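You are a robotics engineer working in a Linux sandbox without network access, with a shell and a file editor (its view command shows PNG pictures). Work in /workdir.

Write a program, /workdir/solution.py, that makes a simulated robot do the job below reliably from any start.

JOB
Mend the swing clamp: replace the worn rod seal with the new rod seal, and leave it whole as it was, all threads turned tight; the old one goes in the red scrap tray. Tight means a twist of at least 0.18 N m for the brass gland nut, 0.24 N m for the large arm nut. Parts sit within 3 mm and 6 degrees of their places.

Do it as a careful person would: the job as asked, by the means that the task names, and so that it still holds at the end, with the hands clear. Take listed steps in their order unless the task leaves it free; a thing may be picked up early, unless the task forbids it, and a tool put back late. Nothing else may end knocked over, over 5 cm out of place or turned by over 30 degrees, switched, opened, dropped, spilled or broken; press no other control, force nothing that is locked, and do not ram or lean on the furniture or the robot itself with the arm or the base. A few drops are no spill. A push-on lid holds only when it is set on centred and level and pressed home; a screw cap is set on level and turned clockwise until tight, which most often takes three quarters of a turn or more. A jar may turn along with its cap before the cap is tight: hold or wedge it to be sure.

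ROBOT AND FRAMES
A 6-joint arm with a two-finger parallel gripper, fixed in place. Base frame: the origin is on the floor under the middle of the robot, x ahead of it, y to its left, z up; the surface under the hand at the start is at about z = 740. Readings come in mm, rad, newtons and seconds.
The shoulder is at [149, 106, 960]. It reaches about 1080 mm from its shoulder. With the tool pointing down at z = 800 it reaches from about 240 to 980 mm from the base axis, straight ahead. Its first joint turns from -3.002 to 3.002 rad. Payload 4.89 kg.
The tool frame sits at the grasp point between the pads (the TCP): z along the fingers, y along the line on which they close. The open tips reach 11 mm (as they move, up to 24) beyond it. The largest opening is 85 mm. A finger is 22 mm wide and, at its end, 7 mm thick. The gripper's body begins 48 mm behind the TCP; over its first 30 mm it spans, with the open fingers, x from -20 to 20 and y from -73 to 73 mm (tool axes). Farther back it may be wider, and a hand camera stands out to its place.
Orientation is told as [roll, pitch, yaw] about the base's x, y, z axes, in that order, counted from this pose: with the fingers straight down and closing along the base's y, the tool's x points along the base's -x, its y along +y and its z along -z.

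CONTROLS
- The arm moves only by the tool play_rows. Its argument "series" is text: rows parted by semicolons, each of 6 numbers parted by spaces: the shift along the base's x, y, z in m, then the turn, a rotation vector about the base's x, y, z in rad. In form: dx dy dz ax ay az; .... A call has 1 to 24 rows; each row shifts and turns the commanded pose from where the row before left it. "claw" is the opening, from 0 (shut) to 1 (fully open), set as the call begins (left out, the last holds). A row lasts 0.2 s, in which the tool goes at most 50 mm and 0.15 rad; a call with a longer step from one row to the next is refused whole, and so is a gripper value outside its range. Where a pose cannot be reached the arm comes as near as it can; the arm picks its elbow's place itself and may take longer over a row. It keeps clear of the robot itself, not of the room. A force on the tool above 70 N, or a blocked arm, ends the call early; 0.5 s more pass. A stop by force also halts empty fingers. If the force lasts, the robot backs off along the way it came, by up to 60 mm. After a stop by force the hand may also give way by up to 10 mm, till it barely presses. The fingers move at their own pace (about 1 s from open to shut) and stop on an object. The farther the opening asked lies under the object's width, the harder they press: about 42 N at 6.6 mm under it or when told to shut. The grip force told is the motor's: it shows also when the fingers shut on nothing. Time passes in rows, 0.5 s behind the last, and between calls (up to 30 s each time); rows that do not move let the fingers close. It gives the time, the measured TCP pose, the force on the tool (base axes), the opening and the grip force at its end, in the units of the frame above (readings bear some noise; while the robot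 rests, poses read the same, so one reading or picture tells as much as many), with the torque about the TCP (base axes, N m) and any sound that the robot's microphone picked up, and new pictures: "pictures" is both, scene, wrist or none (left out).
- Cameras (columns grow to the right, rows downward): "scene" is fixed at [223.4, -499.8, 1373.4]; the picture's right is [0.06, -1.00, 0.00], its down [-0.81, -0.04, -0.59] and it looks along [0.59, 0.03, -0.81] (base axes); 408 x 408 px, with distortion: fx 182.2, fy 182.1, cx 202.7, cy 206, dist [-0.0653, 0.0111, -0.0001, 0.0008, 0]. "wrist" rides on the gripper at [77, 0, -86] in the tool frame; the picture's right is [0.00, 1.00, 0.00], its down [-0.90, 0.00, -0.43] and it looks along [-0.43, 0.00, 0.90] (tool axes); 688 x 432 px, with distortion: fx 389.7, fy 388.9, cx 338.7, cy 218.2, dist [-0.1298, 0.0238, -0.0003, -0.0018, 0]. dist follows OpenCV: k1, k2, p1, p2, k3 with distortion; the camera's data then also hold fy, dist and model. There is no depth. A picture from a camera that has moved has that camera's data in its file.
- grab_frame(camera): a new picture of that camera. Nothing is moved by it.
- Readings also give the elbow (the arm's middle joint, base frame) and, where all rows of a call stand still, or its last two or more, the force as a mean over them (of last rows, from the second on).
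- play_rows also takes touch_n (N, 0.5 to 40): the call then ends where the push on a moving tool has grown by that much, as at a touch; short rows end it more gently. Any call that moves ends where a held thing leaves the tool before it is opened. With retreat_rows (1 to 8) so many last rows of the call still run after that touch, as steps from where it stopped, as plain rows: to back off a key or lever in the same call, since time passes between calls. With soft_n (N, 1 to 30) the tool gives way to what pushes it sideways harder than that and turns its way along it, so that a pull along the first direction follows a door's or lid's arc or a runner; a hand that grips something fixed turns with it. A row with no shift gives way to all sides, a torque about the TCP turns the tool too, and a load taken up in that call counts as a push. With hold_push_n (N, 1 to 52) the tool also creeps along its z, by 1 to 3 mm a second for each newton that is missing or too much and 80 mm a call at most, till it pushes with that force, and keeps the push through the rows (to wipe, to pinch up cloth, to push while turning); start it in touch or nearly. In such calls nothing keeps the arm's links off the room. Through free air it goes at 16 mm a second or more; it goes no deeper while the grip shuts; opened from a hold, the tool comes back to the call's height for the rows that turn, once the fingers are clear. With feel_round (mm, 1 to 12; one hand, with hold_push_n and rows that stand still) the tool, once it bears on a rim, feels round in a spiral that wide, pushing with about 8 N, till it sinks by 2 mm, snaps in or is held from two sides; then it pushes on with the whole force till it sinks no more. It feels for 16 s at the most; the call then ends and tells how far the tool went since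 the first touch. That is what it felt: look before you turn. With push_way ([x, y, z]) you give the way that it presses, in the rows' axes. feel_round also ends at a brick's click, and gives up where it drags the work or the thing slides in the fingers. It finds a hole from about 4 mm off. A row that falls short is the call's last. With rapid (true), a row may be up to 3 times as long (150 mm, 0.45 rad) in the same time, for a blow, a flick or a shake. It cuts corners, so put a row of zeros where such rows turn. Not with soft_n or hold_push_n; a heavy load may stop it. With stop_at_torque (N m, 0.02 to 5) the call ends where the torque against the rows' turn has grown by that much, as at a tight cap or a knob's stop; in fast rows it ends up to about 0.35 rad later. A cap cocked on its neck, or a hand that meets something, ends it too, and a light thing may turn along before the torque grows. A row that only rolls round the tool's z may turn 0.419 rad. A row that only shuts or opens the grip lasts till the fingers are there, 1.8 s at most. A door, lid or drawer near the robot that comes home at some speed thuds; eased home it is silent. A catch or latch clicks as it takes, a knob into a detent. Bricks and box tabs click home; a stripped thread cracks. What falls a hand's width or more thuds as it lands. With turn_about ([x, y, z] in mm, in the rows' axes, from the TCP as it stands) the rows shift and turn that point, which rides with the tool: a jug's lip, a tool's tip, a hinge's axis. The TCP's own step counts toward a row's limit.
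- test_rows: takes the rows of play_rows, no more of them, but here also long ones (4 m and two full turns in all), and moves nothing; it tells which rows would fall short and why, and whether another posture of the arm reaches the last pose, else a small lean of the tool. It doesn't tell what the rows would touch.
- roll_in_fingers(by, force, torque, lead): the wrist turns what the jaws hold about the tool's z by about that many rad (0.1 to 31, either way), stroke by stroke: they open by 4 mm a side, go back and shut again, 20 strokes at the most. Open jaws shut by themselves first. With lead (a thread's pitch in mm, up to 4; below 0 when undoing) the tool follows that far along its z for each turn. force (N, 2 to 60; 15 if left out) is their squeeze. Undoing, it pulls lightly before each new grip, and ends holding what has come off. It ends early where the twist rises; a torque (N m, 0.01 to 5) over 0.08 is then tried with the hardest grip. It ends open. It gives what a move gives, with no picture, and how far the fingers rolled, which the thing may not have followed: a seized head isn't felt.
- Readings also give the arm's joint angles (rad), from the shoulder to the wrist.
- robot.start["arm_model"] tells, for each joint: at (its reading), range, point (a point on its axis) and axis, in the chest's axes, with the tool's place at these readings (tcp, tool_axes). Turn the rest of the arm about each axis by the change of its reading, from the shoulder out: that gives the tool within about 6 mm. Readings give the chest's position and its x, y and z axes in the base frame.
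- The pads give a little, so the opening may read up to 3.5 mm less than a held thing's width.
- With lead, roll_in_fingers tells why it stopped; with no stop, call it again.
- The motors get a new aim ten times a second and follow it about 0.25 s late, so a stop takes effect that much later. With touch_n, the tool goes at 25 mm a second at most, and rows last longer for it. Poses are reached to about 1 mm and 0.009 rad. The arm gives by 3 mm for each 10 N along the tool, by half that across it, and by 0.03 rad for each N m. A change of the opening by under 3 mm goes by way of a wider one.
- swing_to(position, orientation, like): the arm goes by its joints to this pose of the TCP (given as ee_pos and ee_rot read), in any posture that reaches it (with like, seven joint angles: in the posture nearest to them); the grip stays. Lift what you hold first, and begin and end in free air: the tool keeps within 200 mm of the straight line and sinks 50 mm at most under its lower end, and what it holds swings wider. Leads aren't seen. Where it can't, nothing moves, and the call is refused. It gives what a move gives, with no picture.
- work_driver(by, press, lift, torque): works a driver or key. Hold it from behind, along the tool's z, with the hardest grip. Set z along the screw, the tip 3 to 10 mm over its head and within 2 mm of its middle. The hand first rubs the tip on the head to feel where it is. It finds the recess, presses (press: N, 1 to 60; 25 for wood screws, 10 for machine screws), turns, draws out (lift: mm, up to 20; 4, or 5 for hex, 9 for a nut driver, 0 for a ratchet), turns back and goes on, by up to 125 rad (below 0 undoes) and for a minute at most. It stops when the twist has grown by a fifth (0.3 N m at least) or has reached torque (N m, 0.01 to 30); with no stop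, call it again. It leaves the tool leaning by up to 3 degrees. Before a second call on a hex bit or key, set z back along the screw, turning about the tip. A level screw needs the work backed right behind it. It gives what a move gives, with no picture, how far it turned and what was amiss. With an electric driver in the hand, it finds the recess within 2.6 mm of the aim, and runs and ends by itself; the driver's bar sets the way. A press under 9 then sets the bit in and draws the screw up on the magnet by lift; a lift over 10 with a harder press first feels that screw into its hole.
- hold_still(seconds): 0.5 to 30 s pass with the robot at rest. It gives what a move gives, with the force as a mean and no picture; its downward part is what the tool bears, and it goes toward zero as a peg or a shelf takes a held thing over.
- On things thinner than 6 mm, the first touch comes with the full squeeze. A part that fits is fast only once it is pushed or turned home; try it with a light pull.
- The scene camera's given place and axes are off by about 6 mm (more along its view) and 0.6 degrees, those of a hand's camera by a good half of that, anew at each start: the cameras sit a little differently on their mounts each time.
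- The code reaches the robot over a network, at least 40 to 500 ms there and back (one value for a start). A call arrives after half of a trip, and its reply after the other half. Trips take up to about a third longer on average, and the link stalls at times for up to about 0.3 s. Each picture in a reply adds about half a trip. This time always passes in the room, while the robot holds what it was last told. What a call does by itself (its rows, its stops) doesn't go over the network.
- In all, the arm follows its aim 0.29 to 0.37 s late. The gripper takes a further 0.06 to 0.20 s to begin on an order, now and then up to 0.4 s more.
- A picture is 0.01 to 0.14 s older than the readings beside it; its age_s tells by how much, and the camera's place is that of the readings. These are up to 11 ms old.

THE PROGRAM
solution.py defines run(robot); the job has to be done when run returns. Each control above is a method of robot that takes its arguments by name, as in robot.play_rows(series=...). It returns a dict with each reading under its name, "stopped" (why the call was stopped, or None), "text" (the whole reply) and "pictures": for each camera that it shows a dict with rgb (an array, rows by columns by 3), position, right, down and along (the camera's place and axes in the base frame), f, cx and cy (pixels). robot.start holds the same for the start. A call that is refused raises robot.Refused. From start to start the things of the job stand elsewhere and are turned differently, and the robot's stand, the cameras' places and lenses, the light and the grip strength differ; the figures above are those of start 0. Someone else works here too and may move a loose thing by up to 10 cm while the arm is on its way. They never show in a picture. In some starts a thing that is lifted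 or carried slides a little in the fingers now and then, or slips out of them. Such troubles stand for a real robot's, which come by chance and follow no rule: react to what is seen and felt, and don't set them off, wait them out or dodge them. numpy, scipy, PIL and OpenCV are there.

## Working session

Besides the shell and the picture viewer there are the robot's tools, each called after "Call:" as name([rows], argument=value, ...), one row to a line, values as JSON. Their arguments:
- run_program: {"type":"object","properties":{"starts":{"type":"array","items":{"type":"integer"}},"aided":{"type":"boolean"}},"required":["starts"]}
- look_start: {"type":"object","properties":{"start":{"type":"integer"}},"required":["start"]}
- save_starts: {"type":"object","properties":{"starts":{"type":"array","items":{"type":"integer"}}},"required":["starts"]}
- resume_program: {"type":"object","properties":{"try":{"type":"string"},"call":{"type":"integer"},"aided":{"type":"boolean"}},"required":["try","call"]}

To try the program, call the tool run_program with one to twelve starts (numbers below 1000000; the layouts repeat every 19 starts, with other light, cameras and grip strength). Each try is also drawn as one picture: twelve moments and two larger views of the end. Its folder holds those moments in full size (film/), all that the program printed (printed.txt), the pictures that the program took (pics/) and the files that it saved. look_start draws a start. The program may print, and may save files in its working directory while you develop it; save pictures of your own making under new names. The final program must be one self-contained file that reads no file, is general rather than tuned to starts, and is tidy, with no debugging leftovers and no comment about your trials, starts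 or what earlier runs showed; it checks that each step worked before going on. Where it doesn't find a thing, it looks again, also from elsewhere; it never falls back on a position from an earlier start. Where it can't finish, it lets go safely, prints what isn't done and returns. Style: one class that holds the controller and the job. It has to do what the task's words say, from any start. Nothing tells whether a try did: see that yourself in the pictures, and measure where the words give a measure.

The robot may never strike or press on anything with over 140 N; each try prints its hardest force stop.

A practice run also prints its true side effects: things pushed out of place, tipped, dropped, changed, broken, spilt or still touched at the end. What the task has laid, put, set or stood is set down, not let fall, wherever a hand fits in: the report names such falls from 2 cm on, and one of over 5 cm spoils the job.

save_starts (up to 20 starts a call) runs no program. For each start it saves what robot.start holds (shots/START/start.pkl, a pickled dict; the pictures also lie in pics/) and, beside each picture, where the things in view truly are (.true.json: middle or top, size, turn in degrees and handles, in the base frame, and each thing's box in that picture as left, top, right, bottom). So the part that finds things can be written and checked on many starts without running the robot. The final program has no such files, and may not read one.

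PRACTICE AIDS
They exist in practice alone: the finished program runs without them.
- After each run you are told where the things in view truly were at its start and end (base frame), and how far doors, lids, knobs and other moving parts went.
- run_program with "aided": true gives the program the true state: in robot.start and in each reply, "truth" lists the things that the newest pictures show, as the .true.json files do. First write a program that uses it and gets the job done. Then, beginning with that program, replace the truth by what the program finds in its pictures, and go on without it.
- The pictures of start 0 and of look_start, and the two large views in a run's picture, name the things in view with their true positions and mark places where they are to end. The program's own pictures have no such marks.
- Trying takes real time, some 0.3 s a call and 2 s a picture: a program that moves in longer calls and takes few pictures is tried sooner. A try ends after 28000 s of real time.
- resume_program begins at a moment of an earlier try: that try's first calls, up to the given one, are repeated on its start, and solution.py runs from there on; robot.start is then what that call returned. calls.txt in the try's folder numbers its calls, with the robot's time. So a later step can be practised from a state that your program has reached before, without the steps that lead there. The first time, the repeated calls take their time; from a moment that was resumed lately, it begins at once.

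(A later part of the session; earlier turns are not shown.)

```bash
cd /workdir && ls && ls dev && wc -l dev/main.py && sed -n 1,460p dev/main.py
```

```text
dev
pics
runs
shots
solution.py
start0
base.py
cal.pkl
col.py
collect.py
crop.py
cs.py
dbg.py
e1.py
e10.py
e11.py
e12.py
e13.py
e14.py
e15.py
e2.py
e3.py
e4.py
e5.py
e6.py
e7.py
e8.py
e9.py
foot.py
geo.py
geofit.py
geofit2.py
geofit3.py
hyp.py
kin.py
main.py
main_v1.py
main_v2.py
main_v3.py
main_v4.py
main_v5.py
main_v6.py
main_v7.py
main_v8.py
main_v9.py
maps.py
margins.py
mont.py
mv.py
off.py
off0.npy
parks.py
refit.py
rehold.py
respot.py
rz.py
show.py
showfit.py
showhold.py
slips.py
t1.py
t2.py
t3.py
t_mark.py
t_pitch.py
t_rank.py
t_under.py
tones.py
tt.py
tune.py
wrap.py
wrap_drop.py
wrap_drop2.py
wrap_flip.py
wrap_rare.py
1374 dev/main.py
"""Mends the swing clamp: takes it apart, swaps the rod seal and builds it up again.

Lengths are in mm, angles in rad, and poses are 4 x 4 matrices. The hand frame sits at the
grasp point, with z pointing away from the fingertips and the camera on its -x side. The
clamp frame sits on the table under the rod, with the clamp arm pointing along its -x.
"""
from itertools import chain, product
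from types import SimpleNamespace

import cv2
import numpy as np
from numpy.linalg import inv, norm
from scipy.spatial.transform import Rotation

QUARTER = np.pi / 2
TURN = 2 * np.pi


# ---------------------------------------------------------------------------- geometry

def frame(position=(0, 0, 0), yaw=0.0, pitch=0.0, roll=0.0):
    pose = np.eye(4)
    pose[:3, :3] = Rotation.from_euler('xyz', [roll, pitch, yaw]).as_matrix()
    pose[:3, 3] = position
    return pose


def angles(pose):
    """Roll, pitch and yaw of a pose."""
    return np.arctan2([pose[2, 1], -pose[2, 0], pose[1, 0]],
                      [pose[2, 2], np.hypot(pose[0, 0], pose[1, 0]), pose[0, 0]])


def raised(pose, height):
    return frame((0, 0, height)) @ pose


def swung(pose, pivot, rotation):
    """The pose turned about a point by a rotation vector."""
    turn = np.eye(4)
    turn[:3, :3] = Rotation.from_rotvec(rotation).as_matrix()
    return frame(pivot) @ turn @ frame(-np.asarray(pivot)) @ pose


def nudged(pose, axes, steps):
    """The pose moved by shifts and rotation vectors (..., 6) that are given in these axes."""
    steps = np.asarray(steps, float)
    turns = Rotation.from_rotvec(steps[..., 3:] @ axes.T).as_matrix()
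    poses = np.broadcast_to(pose, steps.shape[:-1] + (4, 4)).copy()
    poses[..., :3, :3] = turns @ pose[:3, :3]
    poses[..., :3, 3] += steps[..., :3] @ axes.T
    return poses


def difference(goal, start):
    """Shift and rotation vector, in base axes, that lead from one pose to another."""
    turn = Rotation.from_matrix(goal[:3, :3] @ start[:3, :3].T).as_rotvec()
    return np.r_[goal[:3, 3] - start[:3, 3], turn]


def between(start, goal, step, turn):
    """Poses from start to goal; the yaw never wraps, so the wrist keeps within its range."""
    ends = [np.r_[pose[:3, 3], angles(pose)[::-1]] for pose in (start, goal)]
    span = ends[1] - ends[0]
    count = max(1, int(np.ceil(max(norm(span[:3]) / step, np.abs(span[3:]).sum() / turn))))
    return [frame(at[:3], *at[3:]) for at in np.linspace(*ends, count + 1)[1:]]


def place(pose, points):
    """Points taken from the frame of a pose, or of each in a stack of poses, to its parent."""
    if pose.ndim == 2:
        return np.asarray(points, float) @ pose[:3, :3].T + pose[:3, 3]
    return points @ pose[:, :3, :3].transpose(0, 2, 1) + pose[:, None, :3, 3]


def plan_distance(solid, x, y):
    """Signed distance from the rounded rectangle that is the ground plan of a solid."""
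    middle_x, middle_y, half_x, half_y, corner = solid[:5]
    out_x = np.abs(x - middle_x) - half_x + corner
    out_y = np.abs(y - middle_y) - half_y + corner
    outside = np.hypot(np.maximum(out_x, 0), np.maximum(out_y, 0))
    return outside + np.minimum(np.maximum(out_x, out_y), 0) - corner


def solid_distance(solid, points):
    height = np.maximum(points[..., 2] - solid[6], solid[5] - points[..., 2])
    sideways = plan_distance(solid, points[..., 0], points[..., 1])
    return np.hypot(np.maximum(sideways, 0), np.maximum(height, 0))


def is_hidden(points, eye, solids):
    """Which points lie behind one of the solids as seen from the eye."""
    hidden = np.zeros(len(points), bool)
    rays = eye - points
    for solid in solids:
        levels = (np.array([solid[5] + 0.3, solid[6] - 1.2]) - points[:, 2:]) / rays[:, 2:]
        enter, leave = np.maximum(levels.min(1), 0), np.minimum(levels.max(1), 1)
        along = np.linspace(enter, leave, 16)
        depth = plan_distance(solid, points[:, 0] + along * rays[:, 0],
                              points[:, 1] + along * rays[:, 1])
        hidden |= (leave > enter) & (depth.min(0) < -0.6)
    return hidden


def drum(x, y, radius, bottom, top):
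    """A round solid. A solid is (x, y, half x, half y, corner radius, bottom, top)."""
    return x, y, radius, radius, radius, bottom, top


def ring(x, y, radius, z, count=32):
    """A round edge: rows of a point and its tangent."""
    around = np.arange(count) * TURN / count
    cos, sin, ones = np.cos(around), np.sin(around), np.ones(count)
    return np.c_[x + radius * cos, y + radius * sin, z * ones, -sin, cos, 0 * ones]


def border(x, y, half_x, half_y, corner, z, step=4.0):
    """The straight edges of a rounded rectangle: rows of a point and its tangent."""
    def ticks(half):
        return np.linspace(-half, half, int(2 * half / step) + 2)
    rows = [(x + at, y + side * half_y, z, 1, 0, 0)
            for side in (-1, 1) for at in ticks(half_x - corner)]
    rows += [(x + side * half_x, y + at, z, 0, 1, 0)
             for side in (-1, 1) for at in ticks(half_y - corner)]
    return np.array(rows, float)


def flanks(solid, eye, count=6):
    """The two upright outlines of a drum as seen from the eye."""
    x, y, radius, _, _, bottom, top = solid
    towards = np.arctan2(eye[1] - y, eye[0] - x)
    aside = np.arccos(min(1.0, radius / np.hypot(eye[0] - x, eye[1] - y)))
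    return np.array([(x + radius * np.cos(angle), y + radius * np.sin(angle), z, 0, 0, 1)
                     for angle in (towards - aside, towards + aside)
                     for z in np.linspace(bottom + 2, top - 2, count)])


def shape(solids, edges=(), drums=()):
    """Solids hide and obstruct; edges and the flanks of the drums are looked for in pictures."""
    return SimpleNamespace(solids=list(solids), drums=list(drums),
                           edges=np.vstack([np.zeros((0, 6)), *edges]))


def stance(form, tilt):
    """How a round shape that is tipped by this angle touches the ground below its middle."""
    lowest = min(z * np.cos(tilt) - solid[2] * abs(np.sin(tilt))
                 for solid in form.solids for z in solid[5:])
    return frame((-form.solids[0][6] / 2 * np.sin(tilt), 0, -lowest), pitch=tilt)


def box_of(form):
    """The middle of a shape, with x along its length, and half its length, width and height."""
    x, _, half_x, half_y, _, _, top = form.solids[0]
    return (frame((x, 0, top / 2), QUARTER * (half_y > half_x)),
            max(half_x, half_y), min(half_x, half_y), top / 2)


def faces_of(form):
    """How a flat shape touches the ground below its middle: on its ends, back and sides."""
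    middle, long, wide, high = box_of(form)
    return [frame((0, 0, height), 0, pitch, roll) @ inv(middle) for height, pitch, roll in (
        (long, QUARTER, 0), (long, -QUARTER, 0), (high, 0, np.pi),
        (wide, 0, QUARTER), (wide, 0, -QUARTER))]


def tilt_of(pose):
    return np.arccos(np.clip(pose[2, 2], -1, 1))


def patches_of(colour, x, half_x, half_y, z):
    """Weighted colour patches that respond to a blot of this size with nothing like it around.

    A patch is (colour, weight, x, y, half x, half y, z).
    """
    near, far = (half_x + 6) * (half_y + 6), (half_x + 16) * (half_y + 16)
    return [(colour, 1.0, x, 0, 0.9 * half_x, 0.9 * half_y, z),
            (colour, near / (far - near), x, 0, half_x + 6, half_y + 6, z),
            (colour, -far / (far - near), x, 0, half_x + 16, half_y + 16, z)]


# ---------------------------------------------------------------------------- the things

STUD_Y = 46.0
POST = drum(-72, 0, 6, 14, 108)
BODY = shape(
    [(-22.7, 0, 72, 74.5, 2, 0, 10), drum(0, 0, 30, 10, 54), (0, 0, 24.5, 59.5, 12, 54, 66),
     (40, 0, 14, 22, 0, 20, 36), POST, drum(-72, 0, 11, 108, 120), drum(0, 0, 10, 66, 127),
     (0, 0, 6, 6, 1, 127, 141), drum(0, 0, 5, 141, 154),
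     drum(0, STUD_Y, 4, 66, 93.5), drum(0, -STUD_Y, 4, 66, 93.5)],
    [border(-22.7, 0, 71.9, 74.5, 5, 9.7), border(-43, 0, 6.1, 35.1, 2, 10)], [POST])
SEAL = shape(
    [drum(0, 0, 18, 0, 18)],
    [ring(0, 0, 18, z, 40) for z in (3.2, 5.1, 12.8, 14.7)]
    + [ring(0, 0, 17, 18, 48), ring(0, 0, 11.05, 18, 40)], [drum(0, 0, 18, 0, 18)])
PLATE = shape(
    [(0, 0, 25, 60, 12, 0, 18)],
    [border(0, 0, 24.7, 59.7, 15, 17.7), border(0, 0, 24.7, 59.7, 15, 0.5, 8),
     ring(0, 0, 11.1, 18), ring(0, 0, 18.6, 0, 96)]
    + [ring(0, y, radius, z, 20) for y in (STUD_Y, -STUD_Y) for radius, z in ((4.6, 0), (5, 18))])
ARM = shape(
    [(-35, 0, 50, 15, 8, 0, 16), drum(-72, 0, 7.6, -8, 0)],
    [border(-35, 0, 49.7, 14.7, 9, 15.6), border(-35, 0, 49.7, 14.7, 9, 0.5, 8),
     ring(-72, 0, 7.6, -8, 96)] + [border(0, 0, 6.8, 6.8, 1.5, z, 1.5) for z in (0, 16)])
GLAND_NUT = shape(
    [drum(0, 0, 11.8, 5, 18), drum(0, 0, 7, 0, 5)],
    [ring(0, 0, 10.8, 18), ring(0, 0, 11.5, 5.2), ring(0, 0, 4.7, 18, 24),
     ring(0, 0, 7, 0, 24), ring(0, 0, 4.7, 0, 24)], [drum(0, 0, 11.65, 4, 18)])
ARM_NUT = shape(
    [drum(0, 0, 15.8, 5, 20), drum(0, 0, 10, 0, 5)],
    [ring(0, 0, 14.75, 20), ring(0, 0, 15.5, 5.2), ring(0, 0, 5.62, 20, 24),
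     ring(0, 0, 10, 0, 24), ring(0, 0, 5.62, 0, 24)], [drum(0, 0, 15.7, 4, 20)])
TRAY = shape([(side * 49, 0, 2, 65, 0, 0, 30) for side in (-1, 1)]
             + [(0, side * 64, 50, 2, 0, 0, 30) for side in (-1, 1)])
TRAY_FLOOR = 4.0
TRAY_PATCHES = patches_of('red', 0, 50, 65, 20)
CLAMP_PATCHES = patches_of('yellow', -35, 50, 15, 140) + [
    ('dark', 0.3, 0, 0, 10, 10, 160), ('wood', 0.4, -125, 0, 15, 70, 0),
    ('grey', 0.3, -65, 50, 22, 18, 10), ('grey', 0.3, -65, -50, 22, 18, 10)]

TABLE_GUESS = 740.0     # the table's height until it has been measured
TRANSIT = 202.0         # the grasp point travels this high over the table, clear of the clamp
HEADROOM = 165.0        # and what the hand holds at least this high
YAW_RANGE = (-2.8, 2.1)
PITCH_RANGE = (-0.55, 0.8)
STEEPEST = 1.2          # how far the hand may lean on a part that stands on its end
TIPPED = 0.5            # a part that leans by more than this does not stand upright
GIVE = 0.25             # mm that the hand and a held part yield to each newton from the side
THREAD_TURNS = 6.0
SNUG = 0.12             # the twist, in N m, at which a nut has met its seat
MAP_CELL, MAP_HALF = 4.0, 440.0
EDGE_CONTRAST = 0.015
NARROW_REACHES = (3, 2.5, 2, 2)     # how many pixels away edges are sought, round by round
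WIDE_REACHES = (6, 5, 4, 3, *NARROW_REACHES)
ATTEMPTS = 8


class ClampMender:
    """The controller of arm, gripper and cameras, and the job that is done with them."""

    def __init__(self, robot):
        self.robot = robot
        self.state = robot.start
        self.aim = self.hand
        self.setbacks = (RuntimeError, robot.Refused)
        self.nominal_mount = inv(self.hand) @ self.given_camera(robot.start['pictures']['wrist'])
        self.mount = self.nominal_mount
        self.table = TABLE_GUESS
        self.clamp = self.tray = self.held = self.in_hand = None
        self.free = np.zeros((int(2 * MAP_HALF / MAP_CELL) + 1,) * 2, np.uint8)
        self.blocked, self.gripped = [], 0.0

        sideways = (-QUARTER, QUARTER)
        nut_holds = [frame((0, 0, 27), yaw) for yaw in sideways]
        seal_holds = [frame(yaw=yaw) @ frame((-7, 0, 33.6), pitch=-np.pi / 6) for yaw in sideways]
        self.arm_nut = self.part(
            'large arm nut', ARM_NUT, 'dark', (0, 0, 143), [frame((0, 0, 27), -0.3)],
            width=(28, 33.5), opening=45, hover=30, tilts=(0.87, QUARTER, np.pi),
            lead=1.5, stroke=3 * QUARTER, twist=0.24)
        self.gland_nuts = [self.part(
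            'brass gland nut', GLAND_NUT, 'brass', (0, side * STUD_Y, 84), nut_holds,
            width=(20.5, 25.5), opening=34, hover=23, tilts=(1.01, QUARTER, np.pi),
            lead=1.25, stroke=QUARTER, twist=0.18) for side in (1, -1)]
        self.arm = self.part(
            'clamp arm', ARM, 'yellow', (0, 0, 127),
            [frame((-35, 0, 25), yaw) for yaw in (0, np.pi)], width=(28, 32.5), opening=46,
            hover=48, symmetry=1, rest=frame((0, 0, 1.3), pitch=0.104))
        self.plate = self.part(
            'gland plate', PLATE, 'steel', (0, 0, 66),
            [frame(yaw=yaw) @ frame((-35, 0, 23.5)) for yaw in sideways],
            width=(47.5, 52.5), opening=62, hover=102, symmetry=2)
        self.worn_seal, self.new_seal = [self.part(
            name, SEAL, colour, (0, 0, 60), seal_holds,
            width=(32, 38), opening=46, hover=106, tilts=(QUARTER,))
            for name, colour in (('worn rod seal', 'brown'), ('new rod seal', 'green'))]
        self.stack = [self.plate, *self.gland_nuts, self.arm, self.arm_nut]
        self.parts = [self.worn_seal, self.new_seal, *self.stack]

    @staticmethod
    def part(name, form, colour, seat, holds, **details):
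        """A part of the clamp.

        seat: its place in the clamp frame; holds: hand poses, in its frame, that fit in there;
        width: what the grip may read on it; hover: how far above its seat it is free;
        rest: how it lies on the table; symmetry: in how many turns it counts as the same;
        tilts: at which a round part may lie after a fall; lead, stroke and twist: for nuts only.
        """
        x, _, half_x, half_y, _, _, top = form.solids[0]
        known = dict(name=name, shape=form, colour=colour, seat=frame(seat), holds=holds,
                     patches=patches_of(colour, x, half_x, half_y, top / 2),
                     round=half_x == half_y, symmetry=24, rest=frame(), lead=None,
                     pose=None, fallen=False)
        return SimpleNamespace(**{**known, **details})

    # ------------------------------------------------------------------------ moving

    @property
    def hand(self):
        return frame(self.state['ee_pos'], *self.state['ee_rot'][::-1])

    @property
    def width(self):
        return self.state['grip_width']

    @property
    def pull(self):
        """The downward force on the tool."""
        return -self.state.get('mean force', self.state['wrist_force'])[2]

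    def series(self, poses):
        rows = [difference(goal, start) for start, goal in zip([self.aim, *poses], poses)]
        return '; '.join(' '.join(f'{value:.7f}' for value in np.r_[row[:3] / 1000, row[3:]])
                         for row in rows)

    def follow(self, poses, opening=None, **options):
        """Plays one row for each pose. Tells whether the hand got to the last without a stop."""
        if opening is not None:
            options['claw'] = min(1.0, opening / 85)
        for first in range(0, len(poses), 24):
            start, some = self.aim, poses[first:first + 24]
            self.state = self.robot.play_rows(series=self.series(some), **options)
            self.aim = some[-1]
            stopped = self.state['stopped']
            if stopped and 'touch_n' in options:
                way = difference(self.aim, start)[:3]
                short = difference(self.hand, self.aim)[:3] @ way / max(way @ way, 1e-9)
                self.aim = frame(way * short) @ self.aim
            elif stopped or 'hold_push_n' in options:
                self.aim = self.hand
            if self.held and self.width < self.gripped - 7:
                lost, self.held = self.held, None
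                lost.pose, lost.fallen = self.hand @ self.in_hand, True
                raise RuntimeError(f'the {lost.name} slipped out of the fingers')
            if stopped:
                return False
        return True

    def move(self, goal, step=40.0, rest=0, **options):
        return self.follow(between(self.aim, goal, step, 0.14) + [goal] * rest, **options)

    def feel_to(self, goal, force=4.0, step=4.0):
        """Moves slowly until the goal or a touch. Returns how far above the goal it ended."""
        self.move(goal, step, touch_n=force)
        return self.hand[2, 3] - goal[2, 3]

    def settle(self):
        """Takes out what is left between the aim and the measured pose."""
        goal = self.aim
        for _ in range(2):
            error = difference(goal, self.hand)
            if norm(error[:3]) < 1.4 and norm(error[3:]) < 0.012:
                return
            self.aim = self.hand
            if not self.move(goal, rest=2):
                raise RuntimeError('the hand is blocked')

    def from_shoulder(self, pose):
        """The level way from the robot's shoulder to a pose."""
        return (pose[..., :3, 3] - self.robot.start['arm_model']['point'][0]) * [1, 1, 0]

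    def outward(self, pose):
        return self.from_shoulder(pose) / norm(self.from_shoulder(pose))

    @staticmethod
    def can_turn_to(pose, spare=0.0):
        return YAW_RANGE[0] + spare <= angles(pose)[2] <= YAW_RANGE[1] - spare

    def can_reach(self, pose):
        if not self.can_turn_to(pose):
            return False
        beyond = frame(3 * self.outward(pose)) @ pose
        reply = self.robot.test_rows(series=self.series(between(self.aim, beyond, 500, 1.0)))
        return 'would fall short' not in reply

    def within_reach(self, pose, pivot=None):
        """The pose, leaned towards the robot about the pivot as far as its reach asks for."""
        pivot = pose[:3, 3] if pivot is None else pivot
        for lean in (0.0, 0.12, 0.25, 0.4, 0.55):
            leaned = swung(pose, pivot, lean * np.cross(self.outward(pose), [0, 0, 1]))
            if self.can_reach(leaned):
                return leaned
        raise RuntimeError('a place is out of reach')

    def overhead(self, pose):
        """The way point at travelling height over a pose; none if it is high enough itself."""
        missing = self.table + TRANSIT - pose[2, 3]
        if self.held:
            lowest = place(pose @ self.in_hand, self.held.shape.edges[:, :3])[:, 2].min()
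            missing = max(missing, self.table + HEADROOM - lowest)
        return [self.within_reach(raised(pose, missing))] if missing > 12 else []

    def travel(self, goal, opening=None, wary=False):
        """Goes up, across and down to a goal in free air; if wary, it feels its way down."""
        way = []
        if norm(difference(goal, self.aim)[[0, 1, 3, 4, 5]] * [1, 1, 60, 60, 60]) > 12:
            way = self.overhead(self.aim) + self.overhead(goal)
        descent = dict(step=5, touch_n=8) if wary else dict(step=25)
        if not (all(self.move(point, opening=opening) for point in way)
                and self.move(goal, rest=2, opening=opening, **descent)):
            raise RuntimeError('the hand was stopped on its way')
        self.settle()

    def spin(self, axis, angle, lead=0.0, step=0.13):
        """Poses that screw the hand about the upright axis through a point."""
        turns = np.linspace(0, angle, int(np.ceil(abs(angle) / step)) + 1)[1:]
        return [raised(swung(self.aim, axis, (0, 0, turn)), lead * turn / TURN) for turn in turns]

    def grip(self, part, width=None):
        least, most = width or part.width
        self.follow([self.aim], opening=0)
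        if not least <= self.width <= most:
            self.follow([self.aim], opening=part.opening)
            raise RuntimeError(f'the fingers did not close on the {part.name}')

    def take(self, part):
        """Notes that the part, which is gripped, goes with the hand from now on."""
        self.held, self.in_hand, part.pose = part, inv(self.hand) @ part.pose, None
        self.in_hand[1, 3] = -self.in_hand[1, 2] * box_of(part.shape)[3]
        self.gripped = self.width

    def release(self):
        part, self.held = self.held, None
        part.pose = self.hand @ self.in_hand
        self.follow([self.aim], opening=part.opening)

    def lift(self, height):
        """Draws the hand straight up, giving way sideways where what it holds binds."""
        top = self.aim[2, 3] + height
        for _ in range(6):
            push = np.multiply(self.state['wrist_force'], (1, 1, 0))
            if norm(push) > 3:
                self.follow([frame(GIVE * push) @ self.aim] * 3)
            if self.move(raised(self.aim, top - self.aim[2, 3]), 5, touch_n=15):
                return
        raise RuntimeError('the hand cannot be drawn up')

    # ------------------------------------------------------------------------ pictures

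    @staticmethod
    def given_camera(picture):
        axes = np.array([picture['right'], picture['down'], picture['along']]).T
        pose = frame(picture['position'])
        pose[:3, :3] = Rotation.from_matrix(axes).as_matrix()
        return pose

    @staticmethod
    def colour_masks(rgb):
        """Colour classes, judged against the wood of the table so that a cast cancels out."""
        level = np.log(cv2.GaussianBlur(rgb.astype(np.float32), (0, 0), 0.9) + 6)
        tones = np.dstack([np.diff(level, axis=2), level[..., 1]])
        woody = (np.abs(tones[..., 0] + 0.21) < 0.14) & (np.abs(tones[..., 1] + 0.36) < 0.2)
        woody &= tones[..., 2] > 4
        wood = np.median(tones[woody], axis=0) if woody.sum() > 500 else [-0.2, -0.35, 4.9]
        green, blue, light = np.moveaxis(tones - wood, 2, 0)
        grey = (blue > 0.16) & (np.abs(green - 0.19) < 0.16)
        masks = dict(
            wood=(np.abs(green) < 0.1) & (np.abs(blue) < 0.14) & (light > -1.1),
            grey=grey, steel=grey & (light > -0.85),
            dark=(blue > 0.12) & (green > -0.2) & (light < -0.55),
            yellow=(blue < -0.7) & (np.abs(green) < 0.3), green=green > 0.36,
            red=(green < -0.25) & (green - blue < -0.45),
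```

```bash
cd /workdir && sed -n 460,900p dev/main.py
```

```text
            red=(green < -0.25) & (green - blue < -0.45),
            brass=(blue < -0.18) & (np.abs(green) < 0.3),
            brown=(green < -0.07) & (np.abs(blue) < 0.15) & (np.abs(light + 0.75) < 0.65))
        return {name: mask.astype(np.float32) for name, mask in masks.items()}

    def read(self, picture, hand=None):
        """A picture prepared for searching. The hand's camera rides on its calibrated mount."""
        rgb = np.asarray(picture['rgb'])
        view = SimpleNamespace(
            hand=hand, camera=self.given_camera(picture) if hand is None else hand @ self.mount,
            focus=np.array([picture['f'], picture.get('fy', picture['f'])]),
            middle=np.array([picture['cx'], picture['cy']]), dist=picture.get('dist', [0] * 5),
            shade=cv2.GaussianBlur(np.sqrt(rgb.astype(np.float32) / 255), (0, 0), 0.6),
            colours=self.colour_masks(rgb), clear=np.zeros(rgb.shape[:2], np.float32))
        view.clear[4:-4, 4:-4] = 1
        if hand is not None:
            self.blank(view, view.clear, self.finger_solids(self.width), hand)
            for mask in view.colours.values():
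                mask *= view.clear
        return view

    def look(self):
        """Takes a picture with the hand's camera and notes where the table is free."""
        self.follow([self.aim], pictures='wrist')
        picture = self.state['pictures']['wrist']
        hand = self.given_camera(picture) @ inv(self.nominal_mount)
        hand[:3, 3] = self.state['ee_pos']
        view = self.read(picture, hand)
        if self.clamp is not None:
            self.update_map(view)
        return view

    def look_at(self, target, distance, yaw=0.0, lean=0.0):
        """Looks at a point from travelling height or above, over the fingertips."""
        pose = frame(yaw=np.clip((yaw + np.pi) % TURN - np.pi, -2.6, 1.9), pitch=-lean)
        ray = pose[:3, :3] @ [np.sin(0.27), 0, -np.cos(0.27)]
        pose[:3, 3] = target - pose[:3, :3] @ self.mount[:3, 3]
        pose[:3, 3] -= ray * max(distance, (pose[2, 3] - self.table - TRANSIT) / ray[2])
        pose = self.within_reach(pose, target)
        self.travel(raised(pose, max(0.0, self.table + TRANSIT - pose[2, 3])), opening=85)
        return self.look()

    @staticmethod
    def project(view, points, camera=None):
        camera = view.camera if camera is None else camera
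        local = (points - camera[:3, 3]) @ camera[:3, :3]
        depth = np.maximum(local[..., 2], 1.0)
        x, y = np.clip(local[..., 0] / depth, -2, 2), np.clip(local[..., 1] / depth, -2, 2)
        k1, k2, p1, p2, k3 = view.dist
        square = x * x + y * y
        gain = 1 + square * (k1 + square * (k2 + square * k3))
        bent = np.stack([x * gain + 2 * p1 * x * y + p2 * (square + 2 * x * x),
                         y * gain + 2 * p2 * x * y + p1 * (square + 2 * y * y)], axis=-1)
        return view.middle + view.focus * bent

    @staticmethod
    def sample(image, pixels, method=cv2.INTER_LINEAR):
        grid = pixels.reshape(-1, pixels.shape[-2], 2).astype(np.float32)
        return cv2.remap(image, grid, None, method).reshape(pixels.shape[:-1] + image.shape[2:])

    @staticmethod
    def fingertip(opening):
        """How far the tips reach beyond the grasp point."""
        return np.interp(opening, [24, 36, 50, 65, 85], [24, 23.1, 20.8, 17.5, 11])

    def finger_solids(self, opening):
        tip, gap = -self.fingertip(opening), opening / 2
        return [solid for side in (-1, 1) for solid in (
            (0, side * (gap + 4.5), 11.5, 4.5, 0, tip - 0.5, tip + 38),
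            (0, side * (gap + 13), 14, 7, 0, tip + 16, tip + 38),
            (0, side * (gap + 40), 20, 37, 0, tip + 36, 48))]

    def blank(self, view, image, solids, pose, margin=0.0):
        """Sets to zero what the solids cover in an image."""
        for x, y, half_x, half_y, _, bottom, top in solids:
            corners = np.array(list(product((-1, 0, 1), repeat=3))) * (
                np.array([half_x, half_y, (top - bottom) / 2]) + margin)
            pixels = self.project(view, place(pose, corners + [x, y, (top + bottom) / 2]))
            cv2.fillConvexPoly(image, cv2.convexHull(np.round(pixels).astype(np.int32)), 0)

    def things(self, but=None):
        """Shape and pose of all that is known to stand on the table."""
        known = [(BODY, self.clamp), (TRAY, self.tray)]
        known += [(part.shape, part.pose) for part in self.parts if part is not but]
        return [(form, pose) for form, pose in known if pose is not None]

    def colour_peaks(self, view, patches, centre, radius, cell, yaws, count):
        """The best matches of colour patches on the table: (score, pose), best first."""
        ticks = np.arange(-radius, radius + cell, cell)
        grid = np.stack(np.meshgrid(ticks, ticks, [0.0], indexing='ij'), axis=-1)[:, :, 0]
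        peaks = []
        for yaw in yaws:
            origin, score = frame((*centre[:2], self.table), yaw), 0
            for colour, weight, x, y, half_x, half_y, z in patches:
                pixels = self.project(view, place(origin, grid + [x, y, z]))
                size = [2 * int(half / cell) + 1 for half in (half_y, half_x)]
                score = score + weight * cv2.blur(self.sample(view.colours[colour], pixels), size)
            for _ in range(count):
                best = np.unravel_index(np.argmax(score), score.shape)
                peaks.append((score[best], origin @ frame(grid[best])))
                score[norm(grid - grid[best], axis=2) < 20] = -np.inf
        kept = []
        for score, pose in sorted(peaks, key=lambda peak: -peak[0]):
            if all(norm(pose[:2, 3] - other[:2, 3]) > 20 for _, other in kept):
                kept.append((score, pose))
        return kept[:count]

    def visible_edges(self, view, form, pose, others):
        """The edge points of a shape that show, with their pixels and normals in the picture."""
        eye = view.camera[:3, 3]
        edges = np.vstack([form.edges] + [flanks(solid, place(inv(pose), eye))
                                          for solid in form.drums])
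        points = place(pose, edges[:, :3])
        pixels = self.project(view, points)
        along = self.project(view, place(pose, edges[:, :3] + 0.1 * edges[:, 3:])) - pixels
        normals = along[:, ::-1] * [-1, 1] / np.maximum(norm(along, axis=1, keepdims=True), 1e-9)
        shown = self.sample(view.clear, pixels) > 0.99
        for other, at in [(form, pose), *others]:
            shown &= ~is_hidden(place(inv(at), points), place(inv(at), eye), other.solids)
        return edges[shown, :3], pixels[shown], normals[shown]

    def scan(self, view, form, pose, others, axes, ranges):
        """Of the poses on a grid around this one, the one whose edges have most contrast."""
        points, _, normals = self.visible_edges(view, form, pose, others)
        if len(points) < 10:
            return pose
        soft = cv2.GaussianBlur(view.shade, (0, 0), 1.0)
        poses = nudged(pose, axes, list(product(*ranges)))
        pixels = self.project(view, place(poses, points))
        contrast = norm(self.sample(soft, pixels + normals) - self.sample(soft, pixels - normals),
                        axis=2)
        return poses[np.argmax(np.sqrt(contrast).mean(axis=1))]

    def nearest_edges(self, view, pixels, normals, reach):
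        """Along each normal, the offset of the best edge within reach, and its contrast."""
        offsets = np.arange(-reach - 1, reach + 1.01, 0.5)
        line = pixels[:, None] + offsets[:, None] * normals[:, None]
        aside = (normals[:, ::-1] * [-1, 1])[:, None]
        profile = np.mean([self.sample(view.shade, line + shift * aside, cv2.INTER_CUBIC)
                           for shift in (-1, 0, 1)], axis=0)
        slope = norm(profile[:, 2:] - profile[:, :-2], axis=2)
        before, here, after = slope[:, :-2], slope[:, 1:-1], slope[:, 2:]
        peaks = here * (here >= before) * (here >= after)
        best = np.arange(len(pixels)), np.argmax(peaks * np.exp(-(offsets[2:-2] / reach) ** 2), 1)
        fine = 0.25 * (before - after) / np.minimum(before - 2 * here + after, -1e-6)
        return offsets[2:-2][best[1]] + np.clip(fine[best], -0.5, 0.5), peaks[best]

    def fit(self, views, form, pose, others, axes, spread, reaches=NARROW_REACHES):
        """Fits the edges of a shape to pictures.

        spread says how far the pose may shift and turn in the given axes; six more values let
        the camera move on its mount. Returns the pose, the share of edge points that were
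        found in place, and the change of the mount.
        """
        spread = np.r_[spread, np.zeros(12 - len(spread))]
        free, values, quality = np.flatnonzero(spread), np.zeros(12), 0.0
        cameras = [view.camera for view in views]

        def unpack(scaled):
            steps = scaled * spread
            return nudged(pose, axes, steps[:6]), nudged(np.eye(4), np.eye(3), steps[6:])

        def misfit(scaled):
            at, change = unpack(scaled)
            return np.concatenate([
                ((self.project(view, place(at, points), camera @ change) - found) * normals).sum(1)
                for view, camera, points, found, normals in matches])

        for reach in reaches:
            at, change = unpack(values)
            matches, shown = [], 0
            for view, camera in zip(views, cameras):
                view.camera = camera @ change
                points, pixels, normals = self.visible_edges(view, form, at, others)
                if len(points):
                    offsets, contrast = self.nearest_edges(view, pixels, normals, reach)
                    good, shown = contrast > EDGE_CONTRAST, shown + len(points)
                    found = pixels + offsets[:, None] * normals
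                    matches.append((view, camera, points[good], found[good], normals[good]))
            if sum(len(match[2]) for match in matches) < 15:
                return pose, 0.0, np.eye(4)
            error = left = misfit(values)
            slopes = np.array([(misfit(values + 0.01 * np.eye(12)[index]) - error) / 0.01
                               for index in free]).T
            for _ in range(12):
                weighted = slopes.T / (1 + (left / max(0.4, reach / 5)) ** 2)
                step = -np.linalg.solve(weighted @ slopes + np.eye(len(free)),
                                        weighted @ error + values[free])
                left = error + slopes @ step
            values[free] += step
            quality = np.sum(np.abs(left) < 1.0) / max(shown, 40)
        at, change = unpack(values)
        return at, quality, change

    # ------------------------------------------------------------------------ finding things

    def find_clamp(self):
        """Finds the clamp, and calibrates the hand's camera on it from several sides."""
        solids, edges, drums = list(BODY.solids), [BODY.edges], list(BODY.drums)
        for part in self.stack:
            x, y, z = part.seat[:3, 3]
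            offset = np.array([x, y, 0, 0, 0, z, z])
            solids += [solid + offset for solid in part.shape.solids]
            drums += [solid + offset for solid in part.shape.drums]
            edges.append(part.shape.edges + [x, y, z, 0, 0, 0])
        whole = shape(solids, edges, drums)
        yaws = np.arange(0, TURN, TURN / 36)
        scene = self.read(self.robot.start['pictures']['scene'])
        places = [pose[:2, 3] for _, pose in
                  self.colour_peaks(scene, CLAMP_PATCHES, (700, 0), 750, 6.0, yaws, 3)]
        places += list(product((750, 500), (0, -350, 350)))
        for x, y in places:
            try:
                view = self.look_at(np.array([x, y, self.table + 60]), 420)
            except RuntimeError:
                continue
            score, pose = self.colour_peaks(view, CLAMP_PATCHES, (x, y), 360, 3.0, yaws, 1)[0]
            if score > 1.2 and self.calibrate(whole, view, pose):
                for part in (self.worn_seal, *self.stack):
                    part.pose = self.clamp @ part.seat
                return
        raise RuntimeError('the clamp was not found')

    def calibrate(self, whole, view, pose):
        shifts = np.arange(-9, 9.1, 1.5)
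        pose = self.scan(view, whole, pose, [], np.eye(3), [
            shifts, shifts, (-10, 0, 10), [0], [0], np.arange(-0.12, 0.13, 0.03)])
        pose, quality, _ = self.fit([view], whole, pose, [], np.eye(3), (5, 5, 10, 0, 0, 0.05))
        if quality < 0.4:
            return False
        views = []
        for yaw, lean in ((0, 0.55), (-1.2, 0.3), (-2.3, 0), (0, 0), (1.0, 0.45), (1.8, 0)):
            views.append(self.look_at(place(pose, (-20, 0, 65)), 260, angles(pose)[2] + yaw, lean))
        pose, quality, change = self.fit(
            views, whole, pose, [], np.eye(3), (5, 5, 8, 0, 0, 0.03, 4, 4, 7, 0.01, 0.01, 0.01),
            reaches=(14, 12, 10, 8, 6, 5, 4, 3, 3, 2.5, 2, 2))
        if quality < 0.5:
            return False
        self.clamp, self.table, self.mount = pose, pose[2, 3], self.mount @ change
        return True

    def survey(self):
        """Yields wide views of the table around the clamp."""
        ahead = self.outward(self.clamp)
        heading = np.arctan2(ahead[1], ahead[0]) / 4
        for x, y, yaw in ((-110, 0, 0), (-50, 150, -QUARTER), (-50, -150, QUARTER),
                          (-120, 230, 0), (-120, -230, 0), (90, 0, 0)):
            target = place(frame(self.clamp[:3, 3], heading), (x, y, 0))
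            yield self.look_at(target, 410, heading + yaw)

    def update_map(self, view):
        """Marks the cells of the table that this view shows as bare wood or as taken."""
        known = view.clear.copy()
        self.blank(view, known, BODY.solids[1:], self.clamp, 3)
        if self.held:
            self.blank(view, known, self.held.shape.solids, view.hand @ self.in_hand, 7)
        ticks = np.arange(len(self.free)) * MAP_CELL - MAP_HALF
        cells = np.stack(np.meshgrid(ticks, ticks, [0.0], indexing='ij'), axis=-1)[:, :, 0]
        cells += self.clamp[:3, 3]
        pixels = self.project(view, cells)
        rays = view.camera[:3, 3] - cells
        seen = (self.sample(known, pixels) > 0.99) & (norm(rays, axis=2) < 1.5 * rays[..., 2])
        wood = cv2.medianBlur(view.colours['wood'], 3)
        self.free[seen] = self.sample(wood, pixels)[seen] > 0.5

    def depth_in(self, region, points):
        """How far the points are, in plan, inside a region of the map."""
        distance = cv2.distanceTransform(region, cv2.DIST_L2, 5) * MAP_CELL
        cells = (points[..., :2] - self.clamp[:2, 3] + MAP_HALF) / MAP_CELL
        return self.sample(distance, cells[..., ::-1])

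    def table_top(self):
        """The region of the map that the largest stretch of bare table spans."""
        bare = cv2.morphologyEx(self.free, cv2.MORPH_OPEN, np.ones((5, 5), np.uint8))
        outlines, _ = cv2.findContours(bare, cv2.RETR_EXTERNAL, cv2.CHAIN_APPROX_SIMPLE)
        if outlines:
            hull = cv2.convexHull(max(outlines, key=cv2.contourArea))
            bare = cv2.fillConvexPoly(np.zeros_like(bare), hull, 1)
        return bare

    def spot_tray(self, view, centre, radius):
        score, pose = self.colour_peaks(view, TRAY_PATCHES, centre, radius, 3.0,
                                        np.arange(-QUARTER, QUARTER, np.pi / 24), 1)[0]
        if score > 0.7:
            self.tray = pose
        return score > 0.7

    def colour_share(self, view, colour, points, pose, others):
        """Of these edge points at a pose, the share of those in sight that have the colour."""
        _, pixels, _ = self.visible_edges(view, shape([], [points]), pose, others)
        return self.sample(view.colours[colour], pixels).mean() if len(pixels) else 0.0

    def shows_colour(self, view, part, pose, others):
        x, _, half_x, half_y, _, _, top = part.shape.solids[0]
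        face = ring(x, 0, 0.76 * min(half_x, half_y), top if tilt_of(pose) < TIPPED else top / 2)
        return self.colour_share(view, part.colour, face, pose, others)

    def match_lying(self, views, part, pose, spread):
        """Fits a part that lies within the spread of this pose. Returns quality and pose."""
        view, others, shifts = views[0], self.things(but=part), np.linspace(-spread, spread, 15)
        swivel = spread / 60 if not part.round else spread / 25 * (abs(pose[2, 2]) < 0.9)
        pose = self.scan(view, part.shape, pose, others, np.eye(3), [
            shifts, shifts, [0], [0], [0], np.unique(np.linspace(-swivel, swivel, 9))])
        freedom = (3, 3, 0.2 + part.fallen, 0, 0, 0.05 if swivel else 0)
        pose, quality, _ = self.fit(views, part.shape, pose, others, np.eye(3), freedom)
        if part.fallen and not part.round and 0.25 < quality < 0.8:
            leaning, better, _ = self.fit(views, part.shape, pose, others, np.eye(3),
                                          (3, 3, 4, 0.1, 0.1, 0.05), WIDE_REACHES)
            if better > quality + 0.05:
                pose, quality = leaning, better
        if place(pose, part.shape.edges[:, :3])[:, 2].min() < self.table + 7:
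            x, _, half_x, half_y, _, _, top = part.shape.solids[0]
            ground = frame((*place(pose, (x, 0, top / 2))[:2], self.table),
                           0 if part.round else angles(pose)[2])
            around = border(0, 0, half_x + 8, half_y + 8, 6, 0)
            bare = sum(self.colour_share(view, floor, around, ground, [(part.shape, pose), *others])
                       for floor in ('wood', 'red')[:1 + part.fallen])
            quality *= min(1.0, 0.2 + bare + 0.3 * part.fallen)
        return quality * min(1.0, 0.6 + 0.5 * self.shows_colour(view, part, pose, others)), pose

    def ways_to_lie(self, view, part, peak):
        """The poses that a part may have whose colour shows at this place on the table.

        One that has fallen may lie on something higher along the line of sight, or tipped over.
        """
        middle, _, wide, high = box_of(part.shape)
        ground = raised(peak @ middle, -high)
        ray = view.camera[:3, 3] - (peak @ middle)[:3, 3]
        rests, heights = [inv(ground) @ peak @ part.rest], [0]
        if part.fallen and part.round:
            rests += [frame(yaw=yaw) @ stance(part.shape, tilt) for tilt in part.tilts
                      for yaw in np.arange(12 if tilt < np.pi else 1) * TURN / 12]
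            for form, pose in self.things(but=part):
                for solid in form.solids:
                    height = pose[2, 3] + solid[6] - self.table
                    under = place(inv(pose), ground[:3, 3] + ray * height / ray[2])
                    if min(solid[2:4]) > 12 and plan_distance(solid, *under[:2]) < 0:
                        heights.append(height)
        elif part.fallen:
            _, _, back, *sides = faces_of(part.shape)
            rests.append(back)
            heights += [6, 15]
        places = [(frame(ray * z / ray[2]), rest) for z in heights for rest in rests]
        if part.fallen and not part.round:
            places += [(frame(ray * [1, 1, 0] * (wide - high) * share / ray[2]), side)
                       for side in sides for share in (1, 2)]
        turns = (0, np.pi) if part.symmetry == 1 else (0,)
        return [at @ ground @ frame(yaw=turn) @ rest for at, rest in places for turn in turns]

    def spot(self, views, part, centre, radius):
        """Looks in views of one place for a loose part; of two alike, for the nearer."""
        yaws = [0] if part.round else np.arange(0, np.pi, np.pi / 18)
        twins = [other.pose for other in self.parts
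                 if other is not part and other.name == part.name and other.pose is not None]
        middle, count = box_of(part.shape)[0], 7 if part.fallen and part.round else 4
        peaks = self.colour_peaks(views[0], part.patches, centre, radius, 2.0, yaws, count)
        guesses = [guess for score, peak in peaks if score > 0.25
                   for guess in self.ways_to_lie(views[0], part, peak)]
        if part.fallen and not part.round:
            guesses += [part.pose, part.pose @ middle @ frame(roll=np.pi) @ inv(middle)]
        found = []
        for guess in guesses:
            quality, pose = self.match_lying(views, part, guess, 7)
            if part.round:
                rank = quality - norm(pose[:2, 3] - centre[:2]) / 600
            else:
                # A flat part on its back shows the outline of an upright one, and more.
                rank = quality + 0.2 * (pose[2, 2] < -0.5)
            taken = any(norm((pose - twin)[:2, 3]) < 15 for twin in twins) or (
                part.fallen and self.distance_to_things((pose @ middle)[:3, 3], part) < 2)
            if quality > 0.52 and not taken:
                found.append((rank, pose))
        if found:
            pose = max(found, key=lambda match: match[0])[1]
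            end_for_end = part.symmetry == 2 and pose[:3, 1] @ part.pose[:3, 1] < 0
            part.pose = pose @ frame(yaw=np.pi * end_for_end)
        return bool(found)

    def confirm(self, part):
        """Looks at a fallen part from three sides, and at the parts that it may have knocked."""
        middle = place(part.pose, (part.shape.solids[0][0], 0, 0))
        try:
            views = [self.look_at(middle, 200, yaw, 0.2) for yaw in (0, -1.3, 1.3)]
        except RuntimeError:
            return False
        for other in self.parts:
            if other is not part and other.pose is not None and other.pose[2, 3] < self.table + 30:
                if norm(other.pose[:3, 3] - middle) < 130:
                    self.spot(views[:1], other, other.pose[:3, 3], 150)
        return self.spot(views, part, middle, 50 if part.round else 150)

    def locate(self, part):
        """Finds a loose part: where it was last known to be, else all around the clamp."""
        known = part.pose
        last = np.r_[(self.clamp if known is None else known)[:2, 3], self.table]
        for count, view in enumerate(chain([self.look_at(last, 300)], self.survey())):
            if self.spot([view], part, last, 450 if count else 150):
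                if not part.fallen or self.confirm(part):
                    return
                part.pose = known
        part.fallen = True
        raise RuntimeError(f'the {part.name} was not found')

    def height_on_seat(self, part, view):
        """How far above its seat the part shows on the clamp; None if it is not there.

        A flat part that has fallen may hang askew on the rod.
        """
        seat, others = self.clamp @ part.seat, self.things(but=part)
        top = part.hover - 8 if part.fallen else THREAD_TURNS * part.lead + 4 if part.lead else 8
        swivel = 0.0 if part.round else 0.6 if part.fallen else 0.12
        grid = [[0], [0], np.arange(-1, top, 0.5), [0], [0],
                np.arange(-swivel, swivel + 0.01, 0.02)]
        if part.fallen and not part.round:
            sags, freedom, reaches = (0, 0.3), (1, 1, 3, 0.08, 0.08, 0.05), WIDE_REACHES
        else:
            sags, freedom, reaches = (0,), (0.5, 0.5, 3, 0, 0, 0.05 * (swivel > 0)), NARROW_REACHES
        guesses = [self.scan(view, part.shape, seat @ frame(pitch=-sag), others, np.eye(3), grid)
                   for sag in sags]
        pose, quality, _ = max((self.fit([view], part.shape, guess, others, np.eye(3), freedom,
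                                         reaches) for guess in guesses), key=lambda fit: fit[1])
        if quality + 0.3 * self.shows_colour(view, part, pose, others) < 0.65:
            return None
        part.pose = pose
        return pose[2, 3] - seat[2, 3]

    def measure_hold(self, view):
        """Sees where the held part, which may have slid, sits in the fingers; tells if it did."""
        form, axes, before = self.held.shape, view.hand[:3, :3], view.hand @ self.in_hand
        guesses = [before]
        for span, tilt in ((3, 0.03), (9, 0.15)):
            shifts = np.linspace(-span, span, 19)
            guesses.append(self.scan(view, form, before, [], axes, [
                shifts, (-0.6, 0, 0.6), shifts, [0], np.linspace(-tilt, tilt, 7), [0]]))
        fits = [self.fit([view], form, guess, [], axes, (1, 0.5, 1, 0, 0.02, 0), (4, 3, 2.5, 2, 2))
                for guess in guesses]
        pose, quality, _ = max(fits, key=lambda fit: fit[1] - norm((fit[0] - before)[:3, 3]) / 50)
        if quality > 0.5:
            self.in_hand = inv(view.hand) @ pose
        return quality > 0.5
```

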